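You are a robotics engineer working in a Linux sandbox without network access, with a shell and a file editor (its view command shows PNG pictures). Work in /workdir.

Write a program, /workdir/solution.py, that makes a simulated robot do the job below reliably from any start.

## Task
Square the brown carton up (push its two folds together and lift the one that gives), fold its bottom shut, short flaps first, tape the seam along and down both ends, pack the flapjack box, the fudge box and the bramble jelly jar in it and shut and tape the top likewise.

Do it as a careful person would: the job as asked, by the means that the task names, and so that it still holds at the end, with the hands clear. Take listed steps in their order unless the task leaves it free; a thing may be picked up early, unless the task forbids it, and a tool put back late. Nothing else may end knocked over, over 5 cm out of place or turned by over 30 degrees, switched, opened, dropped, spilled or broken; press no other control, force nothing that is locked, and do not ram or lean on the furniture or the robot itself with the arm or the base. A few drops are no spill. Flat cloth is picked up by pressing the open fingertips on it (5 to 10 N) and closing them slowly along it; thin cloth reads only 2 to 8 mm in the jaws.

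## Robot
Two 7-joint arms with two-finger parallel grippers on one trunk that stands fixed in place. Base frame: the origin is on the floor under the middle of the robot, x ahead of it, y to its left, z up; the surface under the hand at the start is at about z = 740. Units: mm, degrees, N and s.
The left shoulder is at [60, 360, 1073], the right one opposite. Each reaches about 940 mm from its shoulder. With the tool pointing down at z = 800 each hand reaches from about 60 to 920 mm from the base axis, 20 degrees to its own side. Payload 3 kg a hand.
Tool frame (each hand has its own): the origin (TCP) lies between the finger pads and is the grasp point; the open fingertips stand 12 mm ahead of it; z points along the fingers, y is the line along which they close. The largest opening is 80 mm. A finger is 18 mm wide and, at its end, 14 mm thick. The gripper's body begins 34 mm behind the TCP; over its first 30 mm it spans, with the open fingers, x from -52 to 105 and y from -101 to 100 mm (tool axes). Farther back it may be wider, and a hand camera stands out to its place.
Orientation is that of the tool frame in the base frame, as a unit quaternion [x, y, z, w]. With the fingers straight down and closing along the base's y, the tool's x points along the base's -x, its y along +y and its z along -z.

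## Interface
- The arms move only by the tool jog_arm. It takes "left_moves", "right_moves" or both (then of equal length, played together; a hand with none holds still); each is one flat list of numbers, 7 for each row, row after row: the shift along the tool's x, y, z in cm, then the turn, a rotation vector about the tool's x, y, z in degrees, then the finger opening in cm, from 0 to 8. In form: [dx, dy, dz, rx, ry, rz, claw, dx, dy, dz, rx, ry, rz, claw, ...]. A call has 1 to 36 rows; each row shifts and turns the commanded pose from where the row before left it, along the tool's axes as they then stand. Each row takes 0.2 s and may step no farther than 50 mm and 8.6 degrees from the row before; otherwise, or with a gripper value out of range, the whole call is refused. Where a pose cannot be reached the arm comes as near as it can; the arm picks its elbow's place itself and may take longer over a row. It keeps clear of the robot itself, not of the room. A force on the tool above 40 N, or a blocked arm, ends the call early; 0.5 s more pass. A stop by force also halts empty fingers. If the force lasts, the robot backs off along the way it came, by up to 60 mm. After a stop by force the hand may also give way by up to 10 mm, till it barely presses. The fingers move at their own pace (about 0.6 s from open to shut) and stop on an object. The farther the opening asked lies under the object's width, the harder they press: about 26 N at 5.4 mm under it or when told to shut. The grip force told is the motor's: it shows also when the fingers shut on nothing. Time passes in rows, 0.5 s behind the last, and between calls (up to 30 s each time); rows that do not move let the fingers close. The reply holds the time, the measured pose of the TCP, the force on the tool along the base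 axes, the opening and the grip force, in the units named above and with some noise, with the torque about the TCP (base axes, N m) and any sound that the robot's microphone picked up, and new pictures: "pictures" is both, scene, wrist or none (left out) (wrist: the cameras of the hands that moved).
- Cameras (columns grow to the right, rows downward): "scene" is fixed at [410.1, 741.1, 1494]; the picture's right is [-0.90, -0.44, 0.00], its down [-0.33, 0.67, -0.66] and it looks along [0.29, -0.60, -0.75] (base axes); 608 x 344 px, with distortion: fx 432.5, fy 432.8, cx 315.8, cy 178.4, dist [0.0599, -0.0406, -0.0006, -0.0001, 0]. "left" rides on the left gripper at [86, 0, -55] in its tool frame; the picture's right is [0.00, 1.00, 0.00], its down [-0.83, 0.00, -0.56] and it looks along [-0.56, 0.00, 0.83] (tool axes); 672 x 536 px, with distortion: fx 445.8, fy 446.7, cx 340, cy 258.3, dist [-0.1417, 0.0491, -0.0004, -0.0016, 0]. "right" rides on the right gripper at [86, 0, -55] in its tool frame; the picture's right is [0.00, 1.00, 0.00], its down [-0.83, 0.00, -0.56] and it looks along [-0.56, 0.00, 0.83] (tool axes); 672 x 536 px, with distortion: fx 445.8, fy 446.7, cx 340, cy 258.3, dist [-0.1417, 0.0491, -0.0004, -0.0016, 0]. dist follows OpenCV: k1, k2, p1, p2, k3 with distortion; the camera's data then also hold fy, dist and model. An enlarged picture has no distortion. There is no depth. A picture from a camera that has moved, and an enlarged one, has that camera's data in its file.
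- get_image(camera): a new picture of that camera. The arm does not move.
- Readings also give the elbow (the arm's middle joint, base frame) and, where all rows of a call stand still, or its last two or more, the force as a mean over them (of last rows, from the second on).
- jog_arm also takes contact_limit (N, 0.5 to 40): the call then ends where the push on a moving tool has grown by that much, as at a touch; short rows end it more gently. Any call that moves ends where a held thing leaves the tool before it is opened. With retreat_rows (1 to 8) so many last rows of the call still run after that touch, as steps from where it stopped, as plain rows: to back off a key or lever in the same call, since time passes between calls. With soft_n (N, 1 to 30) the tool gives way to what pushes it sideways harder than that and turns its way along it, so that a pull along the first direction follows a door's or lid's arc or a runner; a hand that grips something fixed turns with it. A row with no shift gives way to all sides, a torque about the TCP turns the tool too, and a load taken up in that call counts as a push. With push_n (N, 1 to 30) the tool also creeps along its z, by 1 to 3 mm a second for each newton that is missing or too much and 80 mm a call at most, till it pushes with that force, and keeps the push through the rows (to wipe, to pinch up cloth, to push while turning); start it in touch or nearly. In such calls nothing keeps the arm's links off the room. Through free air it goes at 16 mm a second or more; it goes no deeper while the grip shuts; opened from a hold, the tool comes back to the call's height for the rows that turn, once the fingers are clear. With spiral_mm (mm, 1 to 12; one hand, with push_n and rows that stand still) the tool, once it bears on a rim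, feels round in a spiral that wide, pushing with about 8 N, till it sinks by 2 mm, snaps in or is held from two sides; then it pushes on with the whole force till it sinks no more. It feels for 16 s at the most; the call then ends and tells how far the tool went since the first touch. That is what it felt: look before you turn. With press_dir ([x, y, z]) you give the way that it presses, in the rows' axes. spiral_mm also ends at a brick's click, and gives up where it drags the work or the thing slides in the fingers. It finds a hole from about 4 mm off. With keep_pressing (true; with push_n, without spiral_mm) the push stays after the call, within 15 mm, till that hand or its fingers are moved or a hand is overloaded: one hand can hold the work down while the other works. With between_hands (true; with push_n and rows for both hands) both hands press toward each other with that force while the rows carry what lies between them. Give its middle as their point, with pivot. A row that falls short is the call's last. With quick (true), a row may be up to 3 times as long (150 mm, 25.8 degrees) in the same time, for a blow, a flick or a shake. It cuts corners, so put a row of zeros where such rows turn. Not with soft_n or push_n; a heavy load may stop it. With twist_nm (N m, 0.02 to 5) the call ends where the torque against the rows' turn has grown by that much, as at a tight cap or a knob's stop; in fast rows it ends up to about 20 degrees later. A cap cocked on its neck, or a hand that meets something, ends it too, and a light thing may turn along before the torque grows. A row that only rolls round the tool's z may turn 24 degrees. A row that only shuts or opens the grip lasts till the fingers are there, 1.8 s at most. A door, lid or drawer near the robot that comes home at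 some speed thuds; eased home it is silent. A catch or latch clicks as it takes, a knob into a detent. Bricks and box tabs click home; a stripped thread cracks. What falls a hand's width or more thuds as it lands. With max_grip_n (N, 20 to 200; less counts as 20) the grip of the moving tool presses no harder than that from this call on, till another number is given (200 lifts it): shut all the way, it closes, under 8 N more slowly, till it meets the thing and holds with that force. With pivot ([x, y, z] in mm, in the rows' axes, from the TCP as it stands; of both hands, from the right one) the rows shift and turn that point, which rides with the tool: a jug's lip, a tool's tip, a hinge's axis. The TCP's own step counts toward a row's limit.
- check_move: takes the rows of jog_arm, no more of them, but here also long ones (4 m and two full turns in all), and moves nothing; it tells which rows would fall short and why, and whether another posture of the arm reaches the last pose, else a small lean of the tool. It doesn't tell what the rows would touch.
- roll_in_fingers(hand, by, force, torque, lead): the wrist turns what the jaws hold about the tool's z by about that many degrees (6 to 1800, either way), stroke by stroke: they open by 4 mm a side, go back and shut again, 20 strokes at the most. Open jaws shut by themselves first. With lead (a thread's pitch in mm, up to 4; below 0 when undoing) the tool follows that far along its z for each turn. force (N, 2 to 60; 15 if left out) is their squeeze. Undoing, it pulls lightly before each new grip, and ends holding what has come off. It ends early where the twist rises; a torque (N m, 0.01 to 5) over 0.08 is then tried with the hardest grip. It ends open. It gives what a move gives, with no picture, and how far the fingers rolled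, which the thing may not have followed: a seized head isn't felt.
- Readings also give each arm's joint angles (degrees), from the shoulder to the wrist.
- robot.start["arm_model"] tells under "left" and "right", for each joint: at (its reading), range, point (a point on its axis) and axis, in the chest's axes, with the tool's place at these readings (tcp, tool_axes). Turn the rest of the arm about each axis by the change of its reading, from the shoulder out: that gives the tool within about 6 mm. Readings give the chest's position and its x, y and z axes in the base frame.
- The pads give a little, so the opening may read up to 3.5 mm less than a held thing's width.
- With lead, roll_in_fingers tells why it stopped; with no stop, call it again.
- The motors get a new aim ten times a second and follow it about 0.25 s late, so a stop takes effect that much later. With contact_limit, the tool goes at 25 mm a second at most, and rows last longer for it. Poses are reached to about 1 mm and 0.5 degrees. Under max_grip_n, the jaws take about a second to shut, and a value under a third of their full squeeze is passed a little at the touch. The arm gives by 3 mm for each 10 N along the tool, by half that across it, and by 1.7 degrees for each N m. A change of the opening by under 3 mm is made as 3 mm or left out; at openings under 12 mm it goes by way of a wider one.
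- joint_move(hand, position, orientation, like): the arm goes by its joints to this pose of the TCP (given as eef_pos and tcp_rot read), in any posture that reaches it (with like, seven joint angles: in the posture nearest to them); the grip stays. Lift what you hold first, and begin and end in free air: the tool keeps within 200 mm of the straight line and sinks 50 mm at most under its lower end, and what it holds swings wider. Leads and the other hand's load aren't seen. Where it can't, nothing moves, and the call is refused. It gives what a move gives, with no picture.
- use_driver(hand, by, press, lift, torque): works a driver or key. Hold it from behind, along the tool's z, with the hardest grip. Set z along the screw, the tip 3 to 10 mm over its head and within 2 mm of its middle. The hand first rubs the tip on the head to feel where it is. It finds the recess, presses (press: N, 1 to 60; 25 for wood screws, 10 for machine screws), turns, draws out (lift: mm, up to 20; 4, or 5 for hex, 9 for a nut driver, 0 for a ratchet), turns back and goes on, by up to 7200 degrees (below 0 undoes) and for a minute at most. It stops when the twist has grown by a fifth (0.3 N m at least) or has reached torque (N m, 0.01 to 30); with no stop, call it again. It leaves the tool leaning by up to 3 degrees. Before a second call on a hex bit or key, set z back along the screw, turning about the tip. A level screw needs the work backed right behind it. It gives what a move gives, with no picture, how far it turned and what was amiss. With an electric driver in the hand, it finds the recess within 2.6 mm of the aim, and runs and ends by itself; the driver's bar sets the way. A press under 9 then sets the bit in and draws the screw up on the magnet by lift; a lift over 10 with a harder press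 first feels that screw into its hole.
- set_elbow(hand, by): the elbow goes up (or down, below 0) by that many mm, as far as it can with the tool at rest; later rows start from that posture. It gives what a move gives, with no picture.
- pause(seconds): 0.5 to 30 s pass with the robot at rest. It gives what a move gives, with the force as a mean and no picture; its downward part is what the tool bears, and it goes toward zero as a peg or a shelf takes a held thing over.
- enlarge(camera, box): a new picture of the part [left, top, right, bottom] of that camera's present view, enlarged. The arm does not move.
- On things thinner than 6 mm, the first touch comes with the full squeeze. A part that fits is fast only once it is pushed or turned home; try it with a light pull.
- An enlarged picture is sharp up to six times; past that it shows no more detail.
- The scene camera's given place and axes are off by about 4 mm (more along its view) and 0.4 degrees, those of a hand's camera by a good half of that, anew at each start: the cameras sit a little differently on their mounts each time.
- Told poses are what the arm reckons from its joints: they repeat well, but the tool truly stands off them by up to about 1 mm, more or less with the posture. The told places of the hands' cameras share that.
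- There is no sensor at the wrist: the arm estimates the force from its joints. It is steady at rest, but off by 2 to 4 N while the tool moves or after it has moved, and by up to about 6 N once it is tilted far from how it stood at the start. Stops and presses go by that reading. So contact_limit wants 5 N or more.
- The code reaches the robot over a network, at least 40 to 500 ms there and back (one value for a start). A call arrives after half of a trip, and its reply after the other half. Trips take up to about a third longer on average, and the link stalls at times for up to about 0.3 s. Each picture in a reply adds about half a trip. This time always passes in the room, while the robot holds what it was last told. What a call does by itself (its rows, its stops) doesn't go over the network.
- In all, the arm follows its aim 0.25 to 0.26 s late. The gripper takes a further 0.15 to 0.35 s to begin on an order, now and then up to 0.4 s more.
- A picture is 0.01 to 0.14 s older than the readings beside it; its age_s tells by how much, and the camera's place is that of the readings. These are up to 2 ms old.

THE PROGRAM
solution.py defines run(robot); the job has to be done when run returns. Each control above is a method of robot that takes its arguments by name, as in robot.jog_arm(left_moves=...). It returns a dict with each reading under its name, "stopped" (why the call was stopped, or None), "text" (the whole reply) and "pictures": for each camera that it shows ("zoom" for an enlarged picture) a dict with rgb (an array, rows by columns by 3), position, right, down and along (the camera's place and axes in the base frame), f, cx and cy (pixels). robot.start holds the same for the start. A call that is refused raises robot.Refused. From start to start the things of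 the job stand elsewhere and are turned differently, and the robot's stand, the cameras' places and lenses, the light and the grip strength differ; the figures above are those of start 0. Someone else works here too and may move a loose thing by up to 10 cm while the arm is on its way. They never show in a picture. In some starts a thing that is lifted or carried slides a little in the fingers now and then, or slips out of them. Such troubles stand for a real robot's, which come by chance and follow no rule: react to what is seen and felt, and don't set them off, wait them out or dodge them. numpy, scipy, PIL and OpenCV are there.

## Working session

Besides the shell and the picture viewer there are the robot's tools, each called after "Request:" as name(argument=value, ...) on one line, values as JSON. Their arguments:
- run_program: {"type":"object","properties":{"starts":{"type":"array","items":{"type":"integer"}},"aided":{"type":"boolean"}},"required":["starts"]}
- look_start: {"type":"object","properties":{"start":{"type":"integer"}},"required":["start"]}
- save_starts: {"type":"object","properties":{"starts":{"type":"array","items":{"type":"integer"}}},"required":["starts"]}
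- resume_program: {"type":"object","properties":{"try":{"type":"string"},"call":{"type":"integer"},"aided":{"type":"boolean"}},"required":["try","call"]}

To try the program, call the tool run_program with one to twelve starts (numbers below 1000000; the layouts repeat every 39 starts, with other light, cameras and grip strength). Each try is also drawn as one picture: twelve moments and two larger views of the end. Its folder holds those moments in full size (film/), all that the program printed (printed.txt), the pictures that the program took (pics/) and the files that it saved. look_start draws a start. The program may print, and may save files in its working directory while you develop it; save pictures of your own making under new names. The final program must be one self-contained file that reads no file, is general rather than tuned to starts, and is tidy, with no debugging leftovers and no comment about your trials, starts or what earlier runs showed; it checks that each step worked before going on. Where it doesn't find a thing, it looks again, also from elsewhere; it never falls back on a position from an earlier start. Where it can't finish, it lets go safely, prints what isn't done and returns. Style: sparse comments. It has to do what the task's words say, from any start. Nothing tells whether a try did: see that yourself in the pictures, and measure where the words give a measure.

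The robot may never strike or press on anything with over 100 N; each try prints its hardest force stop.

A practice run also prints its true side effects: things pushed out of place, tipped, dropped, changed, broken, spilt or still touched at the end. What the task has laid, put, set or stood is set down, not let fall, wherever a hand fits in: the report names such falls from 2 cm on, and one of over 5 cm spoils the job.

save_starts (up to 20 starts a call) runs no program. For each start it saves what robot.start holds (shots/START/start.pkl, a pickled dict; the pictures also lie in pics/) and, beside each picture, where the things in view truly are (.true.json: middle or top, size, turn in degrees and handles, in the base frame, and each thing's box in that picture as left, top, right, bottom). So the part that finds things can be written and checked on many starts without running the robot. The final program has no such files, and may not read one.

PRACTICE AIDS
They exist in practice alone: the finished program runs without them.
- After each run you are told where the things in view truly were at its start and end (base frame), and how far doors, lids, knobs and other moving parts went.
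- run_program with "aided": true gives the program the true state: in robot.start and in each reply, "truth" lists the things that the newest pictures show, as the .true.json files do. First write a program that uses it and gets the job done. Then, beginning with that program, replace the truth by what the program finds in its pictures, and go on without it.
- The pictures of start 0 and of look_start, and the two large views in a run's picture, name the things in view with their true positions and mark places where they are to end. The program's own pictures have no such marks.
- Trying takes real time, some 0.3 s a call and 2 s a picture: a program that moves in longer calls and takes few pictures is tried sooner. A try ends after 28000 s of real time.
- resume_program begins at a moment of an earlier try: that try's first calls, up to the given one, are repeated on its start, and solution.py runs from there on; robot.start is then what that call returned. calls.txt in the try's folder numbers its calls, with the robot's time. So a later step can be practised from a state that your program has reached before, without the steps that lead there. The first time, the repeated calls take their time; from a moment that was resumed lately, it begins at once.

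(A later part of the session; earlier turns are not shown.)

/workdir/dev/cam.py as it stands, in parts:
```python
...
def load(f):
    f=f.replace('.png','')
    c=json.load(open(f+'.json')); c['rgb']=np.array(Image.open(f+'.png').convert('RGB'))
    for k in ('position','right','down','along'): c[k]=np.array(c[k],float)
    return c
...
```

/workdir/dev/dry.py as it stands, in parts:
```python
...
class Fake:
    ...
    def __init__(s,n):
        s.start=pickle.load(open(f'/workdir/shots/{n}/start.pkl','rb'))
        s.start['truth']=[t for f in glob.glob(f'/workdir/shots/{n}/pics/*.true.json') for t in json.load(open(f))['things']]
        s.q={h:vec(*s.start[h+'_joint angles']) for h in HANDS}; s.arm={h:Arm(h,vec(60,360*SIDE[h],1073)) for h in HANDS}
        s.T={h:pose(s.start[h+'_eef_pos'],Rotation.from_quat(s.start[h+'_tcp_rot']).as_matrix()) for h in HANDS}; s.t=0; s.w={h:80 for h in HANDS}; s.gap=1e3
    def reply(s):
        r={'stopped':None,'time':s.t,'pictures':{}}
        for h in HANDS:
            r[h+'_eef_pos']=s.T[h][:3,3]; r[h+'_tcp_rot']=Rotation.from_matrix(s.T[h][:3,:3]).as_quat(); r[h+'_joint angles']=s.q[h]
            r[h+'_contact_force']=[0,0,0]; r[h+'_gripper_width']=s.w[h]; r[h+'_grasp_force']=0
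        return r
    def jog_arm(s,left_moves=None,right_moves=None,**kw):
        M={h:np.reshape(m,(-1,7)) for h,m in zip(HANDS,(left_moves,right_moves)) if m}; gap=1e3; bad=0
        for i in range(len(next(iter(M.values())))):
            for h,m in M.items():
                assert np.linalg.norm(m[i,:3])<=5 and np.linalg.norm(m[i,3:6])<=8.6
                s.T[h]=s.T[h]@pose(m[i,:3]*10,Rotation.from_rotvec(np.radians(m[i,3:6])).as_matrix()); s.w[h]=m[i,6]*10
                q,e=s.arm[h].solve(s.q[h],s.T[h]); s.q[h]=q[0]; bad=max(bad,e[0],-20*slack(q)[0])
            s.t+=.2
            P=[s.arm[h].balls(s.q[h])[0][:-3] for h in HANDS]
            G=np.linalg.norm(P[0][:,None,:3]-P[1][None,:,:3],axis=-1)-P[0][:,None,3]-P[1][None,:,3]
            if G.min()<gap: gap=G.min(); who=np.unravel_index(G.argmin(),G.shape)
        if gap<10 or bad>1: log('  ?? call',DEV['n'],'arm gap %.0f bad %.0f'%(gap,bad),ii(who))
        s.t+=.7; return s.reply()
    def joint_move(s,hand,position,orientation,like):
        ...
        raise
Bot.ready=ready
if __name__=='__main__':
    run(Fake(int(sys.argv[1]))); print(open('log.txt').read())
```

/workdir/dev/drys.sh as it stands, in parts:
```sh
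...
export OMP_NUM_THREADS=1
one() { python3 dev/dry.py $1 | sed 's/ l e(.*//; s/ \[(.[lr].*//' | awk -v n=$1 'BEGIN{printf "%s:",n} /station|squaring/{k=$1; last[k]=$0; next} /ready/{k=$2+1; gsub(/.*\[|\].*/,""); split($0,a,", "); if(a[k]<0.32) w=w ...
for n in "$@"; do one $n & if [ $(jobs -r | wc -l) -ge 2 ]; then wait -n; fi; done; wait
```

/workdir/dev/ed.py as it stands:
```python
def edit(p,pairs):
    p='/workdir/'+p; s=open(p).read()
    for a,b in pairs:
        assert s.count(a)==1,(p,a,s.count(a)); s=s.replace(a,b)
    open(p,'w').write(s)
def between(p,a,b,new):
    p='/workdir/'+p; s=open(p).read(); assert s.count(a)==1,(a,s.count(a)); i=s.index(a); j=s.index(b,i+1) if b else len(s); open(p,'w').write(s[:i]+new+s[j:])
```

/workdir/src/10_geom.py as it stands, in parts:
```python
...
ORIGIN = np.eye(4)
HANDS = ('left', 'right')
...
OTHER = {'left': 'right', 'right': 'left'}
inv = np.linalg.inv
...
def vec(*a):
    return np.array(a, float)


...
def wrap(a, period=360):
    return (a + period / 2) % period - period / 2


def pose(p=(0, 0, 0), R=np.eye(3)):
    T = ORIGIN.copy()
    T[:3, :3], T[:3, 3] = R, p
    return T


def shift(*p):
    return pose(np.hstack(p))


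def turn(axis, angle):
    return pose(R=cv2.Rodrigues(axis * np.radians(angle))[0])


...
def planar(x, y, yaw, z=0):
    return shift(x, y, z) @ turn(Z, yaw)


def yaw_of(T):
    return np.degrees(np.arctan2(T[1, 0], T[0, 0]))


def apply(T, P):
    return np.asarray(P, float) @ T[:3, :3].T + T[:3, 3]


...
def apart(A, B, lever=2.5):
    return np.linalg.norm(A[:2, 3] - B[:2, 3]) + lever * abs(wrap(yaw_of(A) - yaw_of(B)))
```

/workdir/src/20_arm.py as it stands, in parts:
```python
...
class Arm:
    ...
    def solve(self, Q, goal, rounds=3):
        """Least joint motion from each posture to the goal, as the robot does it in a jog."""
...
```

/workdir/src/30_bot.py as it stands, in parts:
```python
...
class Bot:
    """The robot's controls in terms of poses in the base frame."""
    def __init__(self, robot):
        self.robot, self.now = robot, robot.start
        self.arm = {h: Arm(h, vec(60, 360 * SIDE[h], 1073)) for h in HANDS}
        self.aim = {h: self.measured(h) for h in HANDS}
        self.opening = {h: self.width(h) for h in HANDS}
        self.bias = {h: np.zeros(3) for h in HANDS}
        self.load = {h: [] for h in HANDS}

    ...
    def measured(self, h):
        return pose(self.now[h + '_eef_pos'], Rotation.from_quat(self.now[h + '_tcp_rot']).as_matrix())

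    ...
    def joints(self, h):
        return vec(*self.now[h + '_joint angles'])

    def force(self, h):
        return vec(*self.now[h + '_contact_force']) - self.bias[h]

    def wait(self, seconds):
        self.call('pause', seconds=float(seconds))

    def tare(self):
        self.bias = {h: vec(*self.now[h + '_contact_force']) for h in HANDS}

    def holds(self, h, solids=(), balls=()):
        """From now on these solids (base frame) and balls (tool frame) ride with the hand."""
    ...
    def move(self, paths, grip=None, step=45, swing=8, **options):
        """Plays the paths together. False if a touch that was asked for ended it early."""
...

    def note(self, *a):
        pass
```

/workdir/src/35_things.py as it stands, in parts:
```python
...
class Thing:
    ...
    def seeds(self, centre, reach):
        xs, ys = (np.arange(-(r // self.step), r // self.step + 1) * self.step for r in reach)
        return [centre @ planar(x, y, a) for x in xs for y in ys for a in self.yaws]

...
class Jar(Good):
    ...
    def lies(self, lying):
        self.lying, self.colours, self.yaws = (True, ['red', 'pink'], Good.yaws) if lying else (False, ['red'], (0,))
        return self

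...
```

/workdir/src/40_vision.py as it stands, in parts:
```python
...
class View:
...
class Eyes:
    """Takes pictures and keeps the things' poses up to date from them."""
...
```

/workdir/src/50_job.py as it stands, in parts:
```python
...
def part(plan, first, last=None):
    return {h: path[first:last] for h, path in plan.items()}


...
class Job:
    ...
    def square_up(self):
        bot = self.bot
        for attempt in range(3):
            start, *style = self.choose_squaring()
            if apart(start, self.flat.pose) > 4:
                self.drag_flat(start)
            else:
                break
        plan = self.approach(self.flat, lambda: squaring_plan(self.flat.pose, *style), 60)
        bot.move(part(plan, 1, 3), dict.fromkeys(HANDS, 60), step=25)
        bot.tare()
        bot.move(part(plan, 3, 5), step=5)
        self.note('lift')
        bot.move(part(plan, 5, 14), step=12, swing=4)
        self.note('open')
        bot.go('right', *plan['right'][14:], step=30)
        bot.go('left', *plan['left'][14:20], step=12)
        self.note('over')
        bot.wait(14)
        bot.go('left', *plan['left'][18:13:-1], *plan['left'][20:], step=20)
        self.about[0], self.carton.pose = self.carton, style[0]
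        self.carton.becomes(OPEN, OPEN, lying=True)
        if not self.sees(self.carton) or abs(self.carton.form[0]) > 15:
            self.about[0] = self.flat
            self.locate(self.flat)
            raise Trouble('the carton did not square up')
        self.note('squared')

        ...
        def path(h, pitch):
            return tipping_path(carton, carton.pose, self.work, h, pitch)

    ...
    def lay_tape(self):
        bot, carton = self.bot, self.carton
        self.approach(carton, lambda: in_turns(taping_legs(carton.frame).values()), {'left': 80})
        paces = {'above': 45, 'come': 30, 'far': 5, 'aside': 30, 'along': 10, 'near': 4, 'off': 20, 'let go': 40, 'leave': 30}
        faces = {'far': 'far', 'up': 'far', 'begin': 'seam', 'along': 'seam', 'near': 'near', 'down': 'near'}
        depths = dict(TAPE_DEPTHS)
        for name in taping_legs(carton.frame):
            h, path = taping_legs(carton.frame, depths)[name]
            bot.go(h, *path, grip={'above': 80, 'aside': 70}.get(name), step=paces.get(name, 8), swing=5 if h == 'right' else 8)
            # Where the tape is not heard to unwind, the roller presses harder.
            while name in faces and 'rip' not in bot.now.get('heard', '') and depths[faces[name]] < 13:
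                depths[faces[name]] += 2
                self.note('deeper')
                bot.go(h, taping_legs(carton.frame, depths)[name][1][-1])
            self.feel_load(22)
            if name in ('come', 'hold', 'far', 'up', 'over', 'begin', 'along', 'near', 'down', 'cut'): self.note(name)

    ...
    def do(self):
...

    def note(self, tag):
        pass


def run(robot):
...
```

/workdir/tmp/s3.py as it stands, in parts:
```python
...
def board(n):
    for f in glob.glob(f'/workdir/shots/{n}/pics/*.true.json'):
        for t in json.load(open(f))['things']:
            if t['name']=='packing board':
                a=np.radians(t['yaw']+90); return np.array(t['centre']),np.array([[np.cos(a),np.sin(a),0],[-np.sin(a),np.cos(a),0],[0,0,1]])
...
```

```bash
cd /workdir; cat > tmp/ed1.py <<'E'
import sys; sys.path.insert(0,'dev')
from ed import *
edit('src/30_bot.py',[("        self.bias = {h: np.zeros(3) for h in HANDS}\n",""),
("""    def force(self, h):
        return vec(*self.now[h + '_contact_force']) - self.bias[h]

""",""),("""    def tare(self):
        self.bias = {h: vec(*self.now[h + '_contact_force']) for h in HANDS}

""",""),("""
    def note(self, *a):
        pass
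""","")])
edit('src/50_job.py',[("        bot.tare()\n        bot.move(part(plan, 3, 5)","        self.note('tare')\n        bot.move(part(plan, 3, 5)"),
("        bot.tare()\n        bot.move(part(plan, 2, 3)","        self.note('tare')\n        bot.move(part(plan, 2, 3)"),
("""
    def note(self, tag):
        pass
""",""),("            if name in ('come', 'hold', 'far', 'up', 'over', 'begin', 'along', 'near', 'down', 'cut'): self.note(name)","            self.note(name)")])
E
python3 tmp/ed1.py
cp dev/hook.py tmp/hook_old.py
cat > dev/hook.py <<'E'

# ---------------------------------------------------------------- dev hooks
import os, pickle, time, re
np.set_printoptions(precision=1, suppress=True, linewidth=200)
LOG=open('log.txt','w'); os.makedirs('ev',exist_ok=True); os.makedirs('st',exist_ok=True)
def log(*a): print(*a,file=LOG,flush=True)
def ii(v): return '('+','.join('%d'%round(float(a)) for a in v)+')'
DRY='tmp/dry' in os.getcwd()
TR={}; DEV={'n':0,'job':None,'t0':time.time(),'last':time.time(),'limit':4800,'bias':{h:np.zeros(3) for h in HANDS},'cpu':0,'ev':0,'fresh':set()}
def take(r):
    t=r.get('truth')
    if t:
        things=t['things'] if isinstance(t,dict) else t
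        for a in things: TR[a['name'].replace('brown carton ','')]=a
        DEV['fresh']={a['name'] for a in things}
_call=Bot.call
def call(self,name,**kw):
    DEV['n']+=1; DEV['cpu']+=time.time()-DEV['last']; DEV['last']=None
    q0={h:self.joints(h) for h in HANDS}; T0=dict(self.aim)
    try: r=_call(self,name,**kw)
    finally: DEV['last']=time.time()
    take(r)
    if DEV['n']>1300 or time.time()-DEV['t0']>DEV['limit']: log('WATCHDOG calls/time'); os._exit(1)
    if name=='jog_arm' and not DRY:
        for h in HANDS:
            if h+'_moves' in kw:
                q,T=q0[h],T0[h]
                for m in np.reshape(kw[h+'_moves'],(-1,7)): T=T@pose(m[:3]*10,cv2.Rodrigues(np.radians(m[3:6]))[0]); q=self.arm[h].solve(q,T,2)[0][0]
                if np.abs(self.joints(h)-q).max()>12: log('  ! %d swerve'%DEV['n'],h,ii(q0[h]),ii(q),ii(self.joints(h)),'other',ii(self.joints(OTHER[h])))
    if name=='joint_move' and np.abs(self.joints(kw['hand'])-kw['like']).max()>12: log('  ! %d other posture'%DEV['n'],kw['hand'],ii(kw['like']),ii(self.joints(kw['hand'])))
    std=('time','eef_pos','tcp_rot','contact_force','wrist_torque','gripper_width','grasp_force','joint angles','elbow','chest','text','pictures','truth','stopped','arm_model','joints allow','so far','mean force','taken')
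    extra={k:v for k,v in r.items() if not any(t in k for t in std)}
    if r.get('stopped') or extra: log('  !',DEV['n'],name,(r.get('stopped') or '')[:110],str(extra)[:300])
    return r
Bot.call=call
class Loader(pickle.Unpickler):
    def persistent_load(self,name): return globals()[name] if isinstance(name,str) else load_view(*name)
class Dumper(pickle.Pickler):
    def persistent_id(self,o):
        if isinstance(o,View): return (o.file,o.name)
        return o.__name__ if isinstance(o,type) and globals().get(o.__name__) is o and o.__module__==Job.__module__ else None
def dump(o,name):
    if not DRY:
        with open(name,'wb') as f: Dumper(f).dump(o)
def load_view(file,name):
    p,hidden=Loader(open(file,'rb')).load(); p['rgb']=cv2.imdecode(p.pop('png'),1)
    v=View.__new__(View); _view_init(v,p,DEV['cameras'][name],hidden); v.file,v.name=file,name; return v
_view_init=View.__init__
def view_init(self,picture,camera,hidden):
    _view_init(self,picture,camera,hidden)
    self.name=[k for k,c in DEV['cameras'].items() if c is camera][0]; self.file=os.path.abspath('ev/v%03d_%s.pkl'%(DEV['n'],self.name))
    p=dict(picture); p['png']=cv2.imencode('.png',p.pop('rgb'))[1]; dump((p,hidden),self.file)
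View.__init__=view_init
def tplanar(name,z=752,dyaw=0):
    t=[v for k,v in TR.items() if k.endswith(name)][0]; return planar(*t['centre'][:2],t['yaw']+dyaw,z)
def t_pose(j,th):
    if th is j.board: return tplanar('packing board',dyaw=90),()
    if th is j.flat: return tplanar('brown carton',dyaw=90)@shift(0,-115,0),()
    if th is j.gun: return tplanar('tape gun'),()
    if th is j.carton:
        f,bk=vec(*TR['brown carton']['centre']),vec(*TR['back wall']['centre']); exp=th.pose
        if th.lying: d=vec(*TR['front top flap']['centre'])-TR['front bottom flap']['centre'] if abs(TR.get('front bottom flap',{}).get('now',0))<20 else (f-bk)@turn(Z,90)[:3,:3]; a=np.degrees(np.arctan2(d[1],d[0]))
        else: a=TR['brown carton']['yaw']
        return planar(*(f+bk)[:2]/2,yaw_of(exp)+wrap(a-yaw_of(exp),180),752),th.form
    t=TR[th.name]; B=j.board.pose; T=planar(*t['centre'][:2],t['yaw'],752); dz=t['centre'][2]-752-th.height; tilt=t.get('tilt',0)
    if tilt>45: return planar(*t['centre'][:2],yaw_of(B)+92,752),(0,90,dz)
    if isinstance(th,Jar): return shift(T[:3,3]),(0,0,0)
    a=Rotation.from_matrix((inv(T)@turn(B[:3,0],-tilt)@T)[:3,:3]).as_euler('XYZ',degrees=True)
    return T,(a[0],a[1],dz)
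def error(th):
    try: T,form=t_pose(DEV['job'],th); D=inv(T)@th.pose
    except Exception: return None,''
    return (T,form),'err(%.1f,%.1f,%.1f)'%(D[0,3],D[1,3],0 if isinstance(th,Jar) and not th.lying else wrap(yaw_of(D),180))
def spy(name):
    inner=getattr(Eyes,name)
    def outer(self,thing,*a):
        before=copy.copy(thing); DEV['ev']+=1; k=DEV['ev']; DEV['notes']=[]
        r=inner(self,thing,*a); notes=DEV.pop('notes'); truth,e=error(thing) if name in('find','unmoved') and thing.pose is not None else (None,'')
        dump(dict(kind=name,thing=before,args=a,result=r,after=thing,truth=truth,TR=TR,board=self.board,cameras={k:(c.cast,c.slip) for k,c in self.cameras.items()}),'ev/e%03d_%03d.pkl'%(DEV['n'],k))
        moved='moved %d'%apart(before.pose,thing.pose,1) if before.pose is not None and apart(before.pose,thing.pose,1)>6 else ''
        log('    %s%d e%d'%('' if r and r!=[False]*3 else 'NO ',DEV['n'],k),*notes,e,moved,ii(thing.form) if name=='find' and len(thing.form) else '')
        return r
    setattr(Eyes,name,outer)
def note(self,tag):
    b=self.bot; c=TR.get('brown carton',{}); Bi=inv(self.board.pose) if self.board.pose is not None else ORIGIN; F={h:vec(*b.now[h+'_contact_force']) for h in HANDS}
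    if tag in('tare','come'): DEV['bias']=F
    if tag in('tare','above','aside','round','off','let go','leave','steady'): return
    if tag.startswith('survey'): tag+=' board %s flat %s'%(error(self.board)[1],error(self.flat)[1])
    s=' '.join('%s e%s F%s'%(h[0],ii(b.measured(h)[:3,3]-b.aim[h][:3,3]),ii(F[h]-DEV['bias'][h])) for h in HANDS)
    w=' '.join('%s%s'%(n[:2],ii(apply(Bi,TR[n]['centre']))) for n in ('brown carton','back wall') if n in TR)
    log(DEV['n'],'%.0fs'%b.now['time'],tag,s,'|',w,c.get('yaw'),c.get('tilt'),' '.join(''.join(w[0] for w in n.split())+'=%.0f'%t['now'] for n,t in sorted(TR.items()) if 'now' in t and abs(t['now'])>1 and n!='back wall'))
Job.note=note
Bot.note=lambda self,*a: DEV['notes'].extend(a) if 'notes' in DEV else log('   ',*a)
_persist=Job.persist
def persist(self,step):
    b=self.bot; name=getattr(step,'__name__','pack'); DEV['step']=DEV.get('step',-1)+1
    if DEV['step']<DEV.get('skip',0): return
    log('== %d %s call %d real %.0f cpu %.0f'%(DEV['step'],name,DEV['n'],time.time()-DEV['t0'],DEV['cpu']))
    dump((DEV['n'],DEV['step'],b.aim,b.opening,TR,{k:v for k,v in self.__dict__.items() if k not in('bot','eyes')},{k:(c.cast,c.slip) for k,c in self.eyes.cameras.items()}),'st/%d.pkl'%DEV['step'])
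    return _persist(self,step)
Job.persist=persist
def start(robot,res=None):
    j=Job(robot); DEV['job']=j; DEV['cameras']=j.eyes.cameras
    for name in('find','unmoved','changed','taped','shows'): spy(name)
    if res:
        DEV['n'],DEV['skip'],j.bot.aim,j.bot.opening,T,d,cams=Loader(open('/workdir/runs/%s/st/%d.pkl'%res,'rb')).load(); TR.update(T); j.__dict__.update(d); j.eyes.board=j.board
        for k,(cast,slip) in cams.items(): j.eyes.cameras[k].cast,j.eyes.cameras[k].slip=cast,slip
    take(robot.start)
    return j
def watchdog():
    while True:
        time.sleep(5); last=DEV['last']
        if last and time.time()-last>600: log('WATCHDOG compute'); os._exit(1)
def run(robot):
    import threading; threading.Thread(target=watchdog,daemon=True).start()
    try: experiment(robot)
    except Exception:
        import traceback; log(*[l for l in traceback.format_exc().splitlines() if 'File' in l or l[:1] not in ' '][-6:])
    log('end call',DEV['n'],'real %.0f s cpu %.0f'%(time.time()-DEV['t0'],DEV['cpu']))
E
cat > dev/e.py <<'E'
def experiment(robot):
    start(robot).do()
E
cat > tmp/ed1.py <<'E'
import sys; sys.path.insert(0,'dev')
from ed import *
edit('dev/dry.py',[("s.w={h:80 for h in HANDS}; s.gap=1e3","s.w={h:80 for h in HANDS}; s.obj={h:0 for h in HANDS}; s.gap=1e3"),
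("r={'stopped':None,'time':s.t,'pictures':{}}","r={'stopped':None,'time':s.t,'pictures':s.start['pictures']}"),
("r[h+'_gripper_width']=s.w[h]","r[h+'_gripper_width']=max(s.w[h],s.obj[h])"),
("        s.t+=.7; return s.reply()","        s.t+=.7; return dict(s.reply(),heard='rip') if s.obj['right']==22 else s.reply()"),
("Bot.ready=ready\n","""Bot.ready=ready
def d_truth(th):
    j=DEV['job']
    try: return t_pose(j,th)
    except (IndexError,KeyError):
        return (planar(*{2:(682,49),3:(725,36)}[N],0,752) if th is j.board else j.board.pose@planar(4,-303,5)),()
def d_find(self,th,views,*a):
    if th.pose is None:
        th.pose,th.form=d_truth(th)
        if isinstance(th,Jar): th.lies(th.form[1]>45)
    elif isinstance(th,Jar): th.lies(th.form[1]>45)
    th.views=views
    return True
def d_find_board(j):
    j.board.pose=d_truth(j.board)[0]; j.flat.pose=d_truth(j.flat)[0]; return []
class DFinder:
    def __init__(s,th,*a): s.thing=th
    def search(s,seeds,*a): return 1,seeds[0]
if not os.environ.get('SEE'):
    Eyes.view=lambda self,name,reply=None: self.bot.call('get_image',camera=name) and name
    Job.find_board=d_find_board; Finder=DFinder; balance=lambda *a:None; fit=lambda g,**k:[Fit(x[1],(),1,1,99) for x in g]
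Eyes.find=d_find; Eyes.unmoved=Eyes.changed=Eyes.shows=lambda *a:True
Eyes.taped=lambda self,c:[True,True,True if len(c.views)>2 else None]
spy=lambda name:None
_grasp,_holds=Job.grasp,Bot.holds
def grasp(self,thing,h,lift,width,*a): self.bot.robot.obj[h]=width; return _grasp(self,thing,h,lift,width,*a)
def holds(self,h,solids=(),balls=()):
    if not solids: self.robot.obj[h]=0
    return _holds(self,h,solids,balls)
Job.grasp,Bot.holds=grasp,holds
"""),
("    run(Fake(int(sys.argv[1]))); print(open('log.txt').read())","    N=int(sys.argv[1]); run(Fake(N)); print(''.join(l for l in open('log.txt') if 'heard' not in l))")])
E
python3 tmp/ed1.py; sh dev/build.sh; time SEE=1 OMP_NUM_THREADS=1 timeout 200 python3 dev/dry.py 0 | sed 's/ l e(.*//; s/ \[(.[lr].*//' | tr '\n' ';' | sed 's/  */ /g' | cut -c1-6000
```

```text
== 0 survey call 0 real 0 cpu 0; ready 1 [0.0, 0.9]; ready 1 [0.0, 1.0]; ready 0 [1.0]; ready 0 [0.92]; ready 0 [1.0]; ready 0 [1.0];12 14s survey 0.84 0.90 board err(-3.5,-0.5,-0.4) flat err(-1.1,-1.3,-0.3);== 1 choose_station call 12 real 3 cpu 2; station (-35,10,0) -24 0 0.23; station (-35,10,0) -18 1 0.50; station (-35,40,0) -18 13 0.58;== 2 square_up call 12 real 10 cpu 2; squaring 3 -16 (-35,40,0) ('left',) 0 1.00 1.00; ready 0 [1.0];18 23s lift;19 29s open;21 36s over; ready 0 [1.0]; ready 0 [1.0];27 59s squared;== 3 tip_over call 27 real 11 cpu 11; ready 0 [0.96];33 69s squeezed;34 75s turned; ready 0 [1.0]; ready 0 [1.0];40 86s tipped;== 4 spread_long_flaps call 40 real 12 cpu 12; ready 0 [1.0]; ready 0 [1.0]; ready 0 [1.0];52 104s spread;== 5 fold_short_flaps call 52 real 13 cpu 12; ready 0 [0.31];58 118s short; ready 0 [1.0]; ready 0 [0.91];64 134s rest;== 6 fold_long_flaps call 64 real 14 cpu 13; ready 0 [1.0];69 140s pinned;71 147s long; ready 0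 [1.0];75 156s long; ready 0 [1.0]; ready 0 [1.0];81 167s rest;== 7 tape call 81 real 14 cpu 14; ready 0 [0.61]; ready 0 [0.61];90 179s tape gun 22.0 0.0; ready 0 [0.48];95 189s hold;96 191s come;97 192s far;98 194s up;99 199s over;100 202s begin;103 214s along;105 221s near;106 223s down;107 226s cut; ready 0 [1.0];113 237s down;116 241s put back; ready 0 [1.0]; ready 0 [1.0]; ready 0 [1.0];122 249s taped;== 8 tip_over call 122 real 16 cpu 15; ready 0 [0.63];128 257s squeezed;129 262s turned; ready 0 [1.0]; ready 0 [1.0];135 273s tipped;== 9 tip_over call 135 real 17 cpu 16; ready 0 [0.72];141 284s squeezed;142 288s turned; ready 0 [1.0]; ready 0 [0.94];148 298s tipped;== 10 spread_long_flaps call 148 real 18 cpu 17; ready 0 [1.0]; ready 0 [1.0]; ready 0 [1.0];160 317s spread;== 11 pack call 160 real 19 cpu 18; ready 0 [1.0]; ready 0 [1.0];169 331s flapjack box 50.0 0.0; ready 0 [1.0];174 336s down;177 340s placed;== 12 pack call 178 real 19 cpu 18; ready 0 [1.0]; ready 0 [0.72];187 353s fudge box 48.0 0.0; ready 0 [1.0];192 359s down;195 363s placed;== 13 pack call 196 real 20 cpu 19; ready 0 [1.0]; ready 0 [1.0];205 375s bramble jelly jar 52.0 0.0; ready 0 [1.0];210 380s down;213 384s placed;== 14 fold_short_flaps call 214 real 21 cpu 20; ready 0 [0.33];220 396s short; ready 0 [1.0]; ready 0 [1.0];226 411s rest;== 15 fold_long_flaps call 226 real 22 cpu 21; ready 0 [1.0];231 417s pinned;233 424s long; ready 0 [1.0];237 433s long; ready 0 [0.89]; ready 0 [1.0];243 442s rest;== 16 tape call 243 real 23 cpu 21; ready 0 [0.61]; ready 0 [1.0];253 457s tape gun 22.0 0.0; ready 0 [0.46];258 468s hold;259 470s come;260 472s far;261 473s up;262 479s over;263 481s begin;266 494s along;268 501s near;269 502s down;270 506s cut; ready 0 [1.0];276 517s down;279 520s put back; ready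 0 [1.0]; ready 0 [1.0]; ready 0 [1.0];285 528s taped; ready 0 [1.0]; ready 0 [1.0];end call 287 real 24 s cpu 23;;
real	0m24.809s
user	0m24.677s
sys	0m0.233s
```

```bash
cd /workdir; cat > dev/drys.sh <<'E'
# drys.sh N...: dry runs, two at a time; prints only the weak spots
export OMP_NUM_THREADS=1
one() { timeout 200 python3 dev/dry.py $1 | sed 's/ l e(.*//; s/ \[(.[lr].*//' | awk -v n=$1 'BEGIN{printf "%s:",n} /^==/{next} /station|squaring/{k=$1; last[k]=$0; next} /ready/{k=$2+1; gsub(/.*\[|\].*/,""); split($0,a,", "); if(a[k]<0.3) w=w" "a[k]; next} /\?\?/{w=w" gap"$6"/"$8; next} /TROUBLE/{printf " %s",$0; next} /^[0-9]+ [0-9]+s /{if(w!="") printf " %s[%s ]",$3,w; if($3=="pressed"||$3=="slid") printf " %s",$3; w=""; next} /off|WHY/{next} /^end call/{printf " (%s,%ss)",$3,$5; next} {printf " %s",$0} END{print " |" last["station"] last["squaring"] w}' | sed 's/  */ /g' | cut -c1-${W:-420}; }
for n in "$@"; do one $n & if [ $(jobs -r | wc -l) -ge 2 ]; then wait -n; fi; done; wait
E
time bash dev/drys.sh 7 16 9 28 31 14 2 18 21 34 3 22
```

```text
7: taped[ gap177/3 ] (305,20s) | station (-35,10,0) -18 1 0.65 squaring -32 -42 (-35,10,0) () 0 0.67 0.67
16: pressed taped[ 0.0 0.0 ] (299,26s) | station (-104,10,0) -18 7 0.60 squaring -1 -33 (-104,10,0) ('left',) 0 1.00 1.00
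9: taped[ 0.0 0.0 ] rest[ gap180/1 ] taped[ 0.0 0.0 ] (293,39s) | station (-35,10,0) -24 23 0.68 squaring 0 -15 (-35,10,0) ('left',) 0 1.00 1.00
28: pressed short[ 0.19 gap7/0 ] rest[ gap9/0 ] rest[ gap55/42 ] hold[ 0.16 ] short[ 0.23 gap-2/0 ] hold[ 0.21 ] down[ 0.21 ] (300,40s) | station (-60,10,0) 0 54 0.21 squaring -1 -33 (-60,10,0) ('left',) 0 1.00 1.00
14: pressed lift[ 0.27 ] slid pinned[ 0.27 ] taped[ 0.0 0.0 ] flapjack[ 0.0 ] down[ 0.0 ] bramble[ 0.0 0.0 ] taped[ 0.0 0.0 ] (321,34s) | station (-104,40,0) 42 33 0.35 squaring -75 -48 (-120,115,0) ('right',) 15 1.00 0.27
31: pressed slid pinned[ 0.09 ] long[ gap3/0 ] taped[ 0.0 0.0 ] flapjack[ 0.0 ] down[ 0.0 ] bramble[ 0.0 0.0 ] bramble[ 0.0 0.0 ] pinned[ 0.23 ] long[ gap8/0 ] taped[ 0.0 0.0 ] (342,39s) | station (-104,40,0) 48 15 0.19 squaring -75 -48 (-120,115,0) ('right',) 15 1.22 0.53
2: along[ gap42/2 ] flapjack[ 0.26 ] hold[ gap190/1 ] (288,12s) | station (-82,10,0) -18 1 0.84 squaring 29 -40 (-82,10,0) ('right',) 0 1.00 1.00
18: lift[ 0.26 ] short[ 0.23 ] (306,14s) | station (-60,10,0) -18 1 0.84 squaring 0 -18 (-60,10,0) ('left',) 0 0.59 0.59
34: taped[ gap176/5 ] (288,15s) | station (-60,10,0) -18 2 0.71 squaring 6 -38 (-60,10,0) ('right',) 0 1.00 1.00
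21: Stopped: the flapjack box is out of reach. Not done: pack the flapjack box, pack the fudge box, pack the bramble jelly jar, fold the top shut, tape the top. pressed slid taped[ 0.0 0.0 ] 189 362s TROUBLE the flapjack box is out of reach 193 367s TROUBLE the flapjack box is out of reach 197 372s TROUBLE the flapjack box is out of reach (201,28s) | station (-104,40,0) 42 28 0.36 squaring -75 -15 (-120,115,0) () 15 
3: taped[ 0.0 0.0 ] rest[ gap209/1 ] hold[ gap157/7 ] (290,13s) | station (-82,10,0) -18 1 0.84 squaring 10 5 (-82,10,0) () 0 1.00 1.00
22: pressed slid short[ gap98/1 ] pinned[ 0.06 ] long[ gap2/0 ] taped[ 0.0 0.0 ] flapjack[ 0.0 ] fudge[ 0.0 ] bramble[ 0.0 0.0 ] taped[ 0.0 0.0 ] (321,31s) | station (-104,40,0) 42 32 0.37 squaring -75 -48 (-120,115,0) ('right',) 15 1.00 0.39
real	2m52.964s
user	5m6.325s
sys	0m6.882s
```

```bash
cd /workdir; nohup nice -n 15 bash dev/drys.sh 1 4 5 6 8 10 11 12 13 15 17 19 20 23 24 25 26 27 29 30 32 33 35 36 37 38 > tmp/drys.txt 2>&1 &
sleep 1; echo started
```

```text
started
```

Request:
run_program(starts=[39,46,55,48,67,70,53,41,57,73,42,61], aided=true)

```text
start 39: the program ran to its end; ended at 133 s after 40 calls; force stops 0; side effects: none; picture: runs/049_start39/film.png
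truly, at the start (base frame, mm): brown carton middle [575.0, 116.0, 754.0], turned -89.0 degrees; flapjack box middle [686.0, 405.0, 772.0], turned -178.0 degrees; brown carton inside top [530.0, 115.0, 835.0], turned -89.0 degrees; fudge box middle [464.0, 384.0, 770.0], turned -12.0 degrees; bramble jelly jar middle [476.0, 290.0, 783.0], turned -123.0 degrees; brown carton back bottom flap middle [486.0, -45.0, 763.0], turned to 0.0 degrees (shut 90.0, open 0.0); brown carton back wall middle [577.0, -44.0, 763.0], turned to 178.0 degrees (shut 90.0, open 0.0); brown carton left bottom flap middle [487.0, 150.0, 760.0], turned to 0.0 degrees (shut 90.0, open 0.0); brown carton front bottom flap middle [483.0, 115.0, 754.0], turned to 0.0 degrees (shut 90.0, open 0.0); packing board middle [576.0, 16.0, 746.0], turned -89.0 degrees; brown carton left wall middle [574.0, 151.0, 760.0], turned to 2.0 degrees (shut 90.0, open 0.0); brown carton back top flap middle [668.0, -43.0, 763.0], turned to 0.0 degrees (shut 90.0, open 0.0); blue tape gun middle [584.0, -287.0, 781.0], turned 6.0 degrees
truly, at the end (base frame, mm): brown carton middle [564.0, 104.0, 883.0], turned 163.0 degrees; flapjack box middle [686.0, 405.0, 772.0], turned -178.0 degrees; brown carton inside top [540.0, 26.0, 928.0], turned 163.0 degrees; fudge box middle [464.0, 384.0, 770.0], turned -12.0 degrees; bramble jelly jar middle [476.0, 290.0, 783.0], turned -123.0 degrees; brown carton back bottom flap middle [516.0, -53.0, 975.0], turned to -0.0 degrees (shut 90.0, open 0.0); brown carton right bottom flap middle [429.0, 60.0, 971.0], turned to 0.4 degrees (shut 90.0, open 0.0); brown carton front bottom flap middle [564.0, 104.0, 975.0], turned to 0.0 degrees (shut 90.0, open 0.0);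 brown carton back wall middle [516.0, -53.0, 883.0], turned to 89.8 degrees (shut 90.0, open 0.0); brown carton right wall middle [428.0, 60.0, 883.0], turned to 90.2 degrees (shut 90.0, open 0.0); brown carton left bottom flap middle [652.0, -9.0, 971.0], turned to 0.0 degrees (shut 90.0, open 0.0); brown carton right top flap middle [428.0, 60.0, 796.0], turned to 0.2 degrees (shut 90.0, open 0.0); brown carton back top flap middle [516.0, -53.0, 792.0], turned to 0.3 degrees (shut 90.0, open 0.0); brown carton left wall middle [652.0, -9.0, 883.0], turned to 90.2 degrees (shut 90.0, open 0.0); brown carton front top flap middle [564.0, 104.0, 792.0], turned to -0.1 degrees (shut 90.0, open 0.0); blue tape gun middle [584.0, -287.0, 781.0], turned 6.0 degrees
truly, parts that move: brown carton back bottom flap turns from 90 (shut) to 0 (open) degrees: 0 at the start, 0 to 0 on the way, -0 at the end; brown carton back wall turns from 90 (shut) to 0 (open) degrees: 178 at the start, 47.6 to 178 on the way, 89.8 at the end; brown carton left bottom flap turns from 90 (shut) to 0 (open) degrees: 0 at the start, 0 to 0 on the way, 0 at the end; brown carton front bottom flap turns from 90 (shut) to 0 (open) degrees: 0 at the start, 0 to 0 on the way, 0 at the end; brown carton left wall turns from 90 (shut) to 0 (open) degrees: 2 at the start, 2 to 132.4 on the way, 90.2 at the end; brown carton back top flap turns from 90 (shut) to 0 (open) degrees: 0 at the start, 0 to 0.3 on the way, 0.3 at the end; brown carton left top flap turns from 90 (shut) to 0 (open) degrees: 0 at the start, 0 to 0 on the way, 0 at the end; brown carton front top flap turns from 90 (shut) to 0 (open) degrees: 0 at the start, -0.1 to 0.1 on the way, -0.1 at the end

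start 46: the program ran to its end; ended at 143 s after 40 calls; force stops 0; side effects: none; picture: runs/049_start46/film.png
truly, at the start (base frame, mm): brown carton middle [528.0, 66.0, 754.0], turned -85.0 degrees; flapjack box middle [540.0, 322.0, 772.0], turned -89.0 degrees; brown carton inside top [483.0, 62.0, 835.0], turned -85.0 degrees; fudge box middle [432.0, 341.0, 770.0], turned 152.0 degrees; bramble jelly jar middle [653.0, 454.0, 765.0], turned 2.0 degrees; brown carton back bottom flap middle [451.0, -101.0, 763.0], turned to 0.0 degrees (shut 90.0, open 0.0); mandarin middle [339.0, 779.0, 878.0], turned 160.0 degrees; brown carton back wall middle [542.0, -93.0, 763.0], turned to 178.0 degrees (shut 90.0, open 0.0); apple middle [348.0, 754.0, 827.0], turned -160.0 degrees; brown carton front bottom flap middle [437.0, 58.0, 754.0], turned to 0.0 degrees (shut 90.0, open 0.0); brown carton left bottom flap middle [437.0, 93.0, 760.0], turned to 0.0 degrees (shut 90.0, open 0.0); orange middle [280.0, 728.0, 832.0], turned -86.0 degrees; apple middle [274.0, 774.0, 891.0], turned -2.0 degrees; brown carton left wall middle [524.0, 101.0, 760.0], turned to 2.0 degrees (shut 90.0, open 0.0); packing board middle [570.0, -7.0, 746.0], turned -90.0 degrees; plum middle [311.0, 824.0, 880.0], turned -126.0 degrees
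truly, at the end (base frame, mm): brown carton middle [559.0, 81.0, 883.0], turned 162.0 degrees; flapjack box middle [540.0, 322.0, 772.0], turned -89.0 degrees; brown carton inside top [534.0, 3.0, 928.0], turned 162.0 degrees; fudge box middle [432.0, 341.0, 770.0], turned 152.0 degrees; bramble jelly jar middle [653.0, 454.0, 765.0], turned 2.0 degrees; brown carton back bottom flap middle [509.0, -75.0, 975.0], turned to -0.0 degrees (shut 90.0, open 0.0); brown carton right bottom flap middle [423.0, 39.0, 971.0], turned to 0.2 degrees (shut 90.0, open 0.0); brown carton front bottom flap middle [559.0, 81.0, 975.0], turned to 0.0 degrees (shut 90.0, open 0.0); brown carton back wall middle [509.0, -75.0, 883.0], turned to 89.8 degrees (shut 90.0, open 0.0); brown carton right wall middle [423.0, 39.0, 883.0], turned to 90.2 degrees (shut 90.0, open 0.0); brown carton left bottom flap middle [645.0, -33.0, 971.0], turned to 0.0 degrees (shut 90.0, open 0.0); brown carton right top flap middle [423.0, 39.0, 796.0], turned to 0.2 degrees (shut 90.0, open 0.0); brown carton back top flap middle [509.0, -75.0, 792.0], turned to 0.1 degrees (shut 90.0, open 0.0); brown carton left wall middle [645.0, -33.0, 883.0], turned to 90.2 degrees (shut 90.0, open 0.0); brown carton front top flap middle [559.0, 80.0, 792.0], turned to 0.6 degrees (shut 90.0, open 0.0); blue tape gun middle [574.0, -310.0, 781.0], turned 5.0 degrees
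truly, parts that move: brown carton back bottom flap turns from 90 (shut) to 0 (open) degrees: 0 at the start, 0 to 0 on the way, -0 at the end; brown carton back wall turns from 90 (shut) to 0 (open) degrees: 178 at the start, 46.9 to 178 on the way, 89.8 at the end; brown carton front bottom flap turns from 90 (shut) to 0 (open) degrees: 0 at the start, 0 to 0 on the way, 0 at the end; brown carton left bottom flap turns from 90 (shut) to 0 (open) degrees: 0 at the start, 0 to 0 on the way, 0 at the end; brown carton left wall turns from 90 (shut) to 0 (open) degrees: 2 at the start, 2 to 133.1 on the way, 90.2 at the end; brown carton left top flap turns from 90 (shut) to 0 (open) degrees: 0 at the start, 0 to 0 on the way, 0 at the end; brown carton front top flap turns from 90 (shut) to 0 (open) degrees: 0 at the start, 0 to 0.6 on the way, 0.6 at the end; brown carton back top flap turns from 90 (shut) to 0 (open) degrees: 0 at the start, 0 to 0.1 on the way, 0.1 at the end

start 55: the program ran to its end; ended at 150 s after 50 calls; force stops 0; side effects: none; picture: runs/049_start55/film.png
truly, at the start (base frame, mm): brown carton middle [730.0, 102.0, 754.0], turned -90.0 degrees; flapjack box middle [738.0, 379.0, 772.0], turned -61.0 degrees; brown carton inside top [685.0, 102.0, 835.0], turned -90.0 degrees; fudge box middle [615.0, 343.0, 770.0], turned -107.0 degrees; bramble jelly jar middle [797.0, 262.0, 783.0], turned -31.0 degrees; brown carton back bottom flap middle [640.0, -58.0, 763.0], turned to 0.0 degrees (shut 90.0, open 0.0); brown carton back wall middle [731.0, -58.0, 763.0], turned to 178.0 degrees (shut 90.0, open 0.0); blue tape gun middle [736.0, -301.0, 781.0], turned 5.0 degrees; packing board middle [731.0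, 2.0, 746.0], turned -90.0 degrees; brown carton back top flap middle [822.0, -57.0, 763.0], turned to 0.0 degrees (shut 90.0, open 0.0); brown carton front bottom flap middle [639.0, 101.0, 754.0], turned to 0.0 degrees (shut 90.0, open 0.0); brown carton left bottom flap middle [642.0, 137.0, 760.0], turned to 0.0 degrees (shut 90.0, open 0.0); brown carton left wall middle [730.0, 137.0, 760.0], turned to 2.0 degrees (shut 90.0, open 0.0); brown carton front top flap middle [821.0, 103.0, 754.0], turned to 0.0 degrees (shut 90.0, open 0.0); brown carton left top flap middle [817.0, 138.0, 760.0], turned to 0.0 degrees (shut 90.0, open 0.0)
truly, at the end (base frame, mm): brown carton middle [650.0, 89.0, 883.0], turned 162.0 degrees; flapjack box middle [738.0, 379.0, 772.0], turned -61.0 degrees; brown carton inside top [625.0, 11.0, 928.0], turned 162.0 degrees; fudge box middle [615.0, 343.0, 770.0], turned -107.0 degrees; bramble jelly jar middle [797.0, 262.0, 783.0], turned -31.0 degrees; brown carton back bottom flap middle [604.0, -68.0, 975.0], turned to -0.0 degrees (shut 90.0, open 0.0); brown carton right bottom flap middle [516.0, 45.0, 971.0], turned to 0.8 degrees (shut 90.0, open 0.0); brown carton front bottom flap middle [650.0, 89.0, 975.0], turned to 0.1 degrees (shut 90.0, open 0.0); brown carton back wall middle [604.0, -68.0, 883.0], turned to 88.9 degrees (shut 90.0, open 0.0); brown carton right wall middle [515.0, 45.0, 883.0], turned to 91.1 degrees (shut 90.0, open 0.0); brown carton left bottom flap middle [738.0, -25.0, 971.0], turned to 0.0 degrees (shut 90.0, open 0.0); brown carton right top flap middle [516.0, 46.0, 796.0], turned to 0.4 degrees (shut 90.0, open 0.0); brown carton back top flap middle [604.0, -68.0, 792.0], turned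 to 0.2 degrees (shut 90.0, open 0.0); brown carton left wall middle [738.0, -25.0, 883.0], turned to 91.1 degrees (shut 90.0, open 0.0); brown carton front top flap middle [650.0, 89.0, 792.0], turned to 0.0 degrees (shut 90.0, open 0.0); brown carton left top flap middle [738.0, -25.0, 796.0], turned to 0.0 degrees (shut 90.0, open 0.0)
truly, parts that move: brown carton back bottom flap turns from 90 (shut) to 0 (open) degrees: 0 at the start, 0 to 0 on the way, -0 at the end; brown carton back wall turns from 90 (shut) to 0 (open) degrees: 178 at the start, 46.6 to 178 on the way, 88.9 at the end; brown carton back top flap turns from 90 (shut) to 0 (open) degrees: 0 at the start, 0 to 0.2 on the way, 0.2 at the end; brown carton front bottom flap turns from 90 (shut) to 0 (open) degrees: 0 at the start, 0 to 0.1 on the way, 0.1 at the end; brown carton left bottom flap turns from 90 (shut) to 0 (open) degrees: 0 at the start, 0 to 0 on the way, 0 at the end; brown carton left wall turns from 90 (shut) to 0 (open) degrees: 2 at the start, 2 to 133.4 on the way, 91.1 at the end; brown carton front top flap turns from 90 (shut) to 0 (open) degrees: 0 at the start, 0 to 0.1 on the way, 0 at the end; brown carton left top flap turns from 90 (shut) to 0 (open) degrees: 0 at the start, 0 to 0 on the way, 0 at the end

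start 48: the program ran to its end; ended at 135 s after 40 calls; force stops 0; side effects: none; picture: runs/049_start48/film.png
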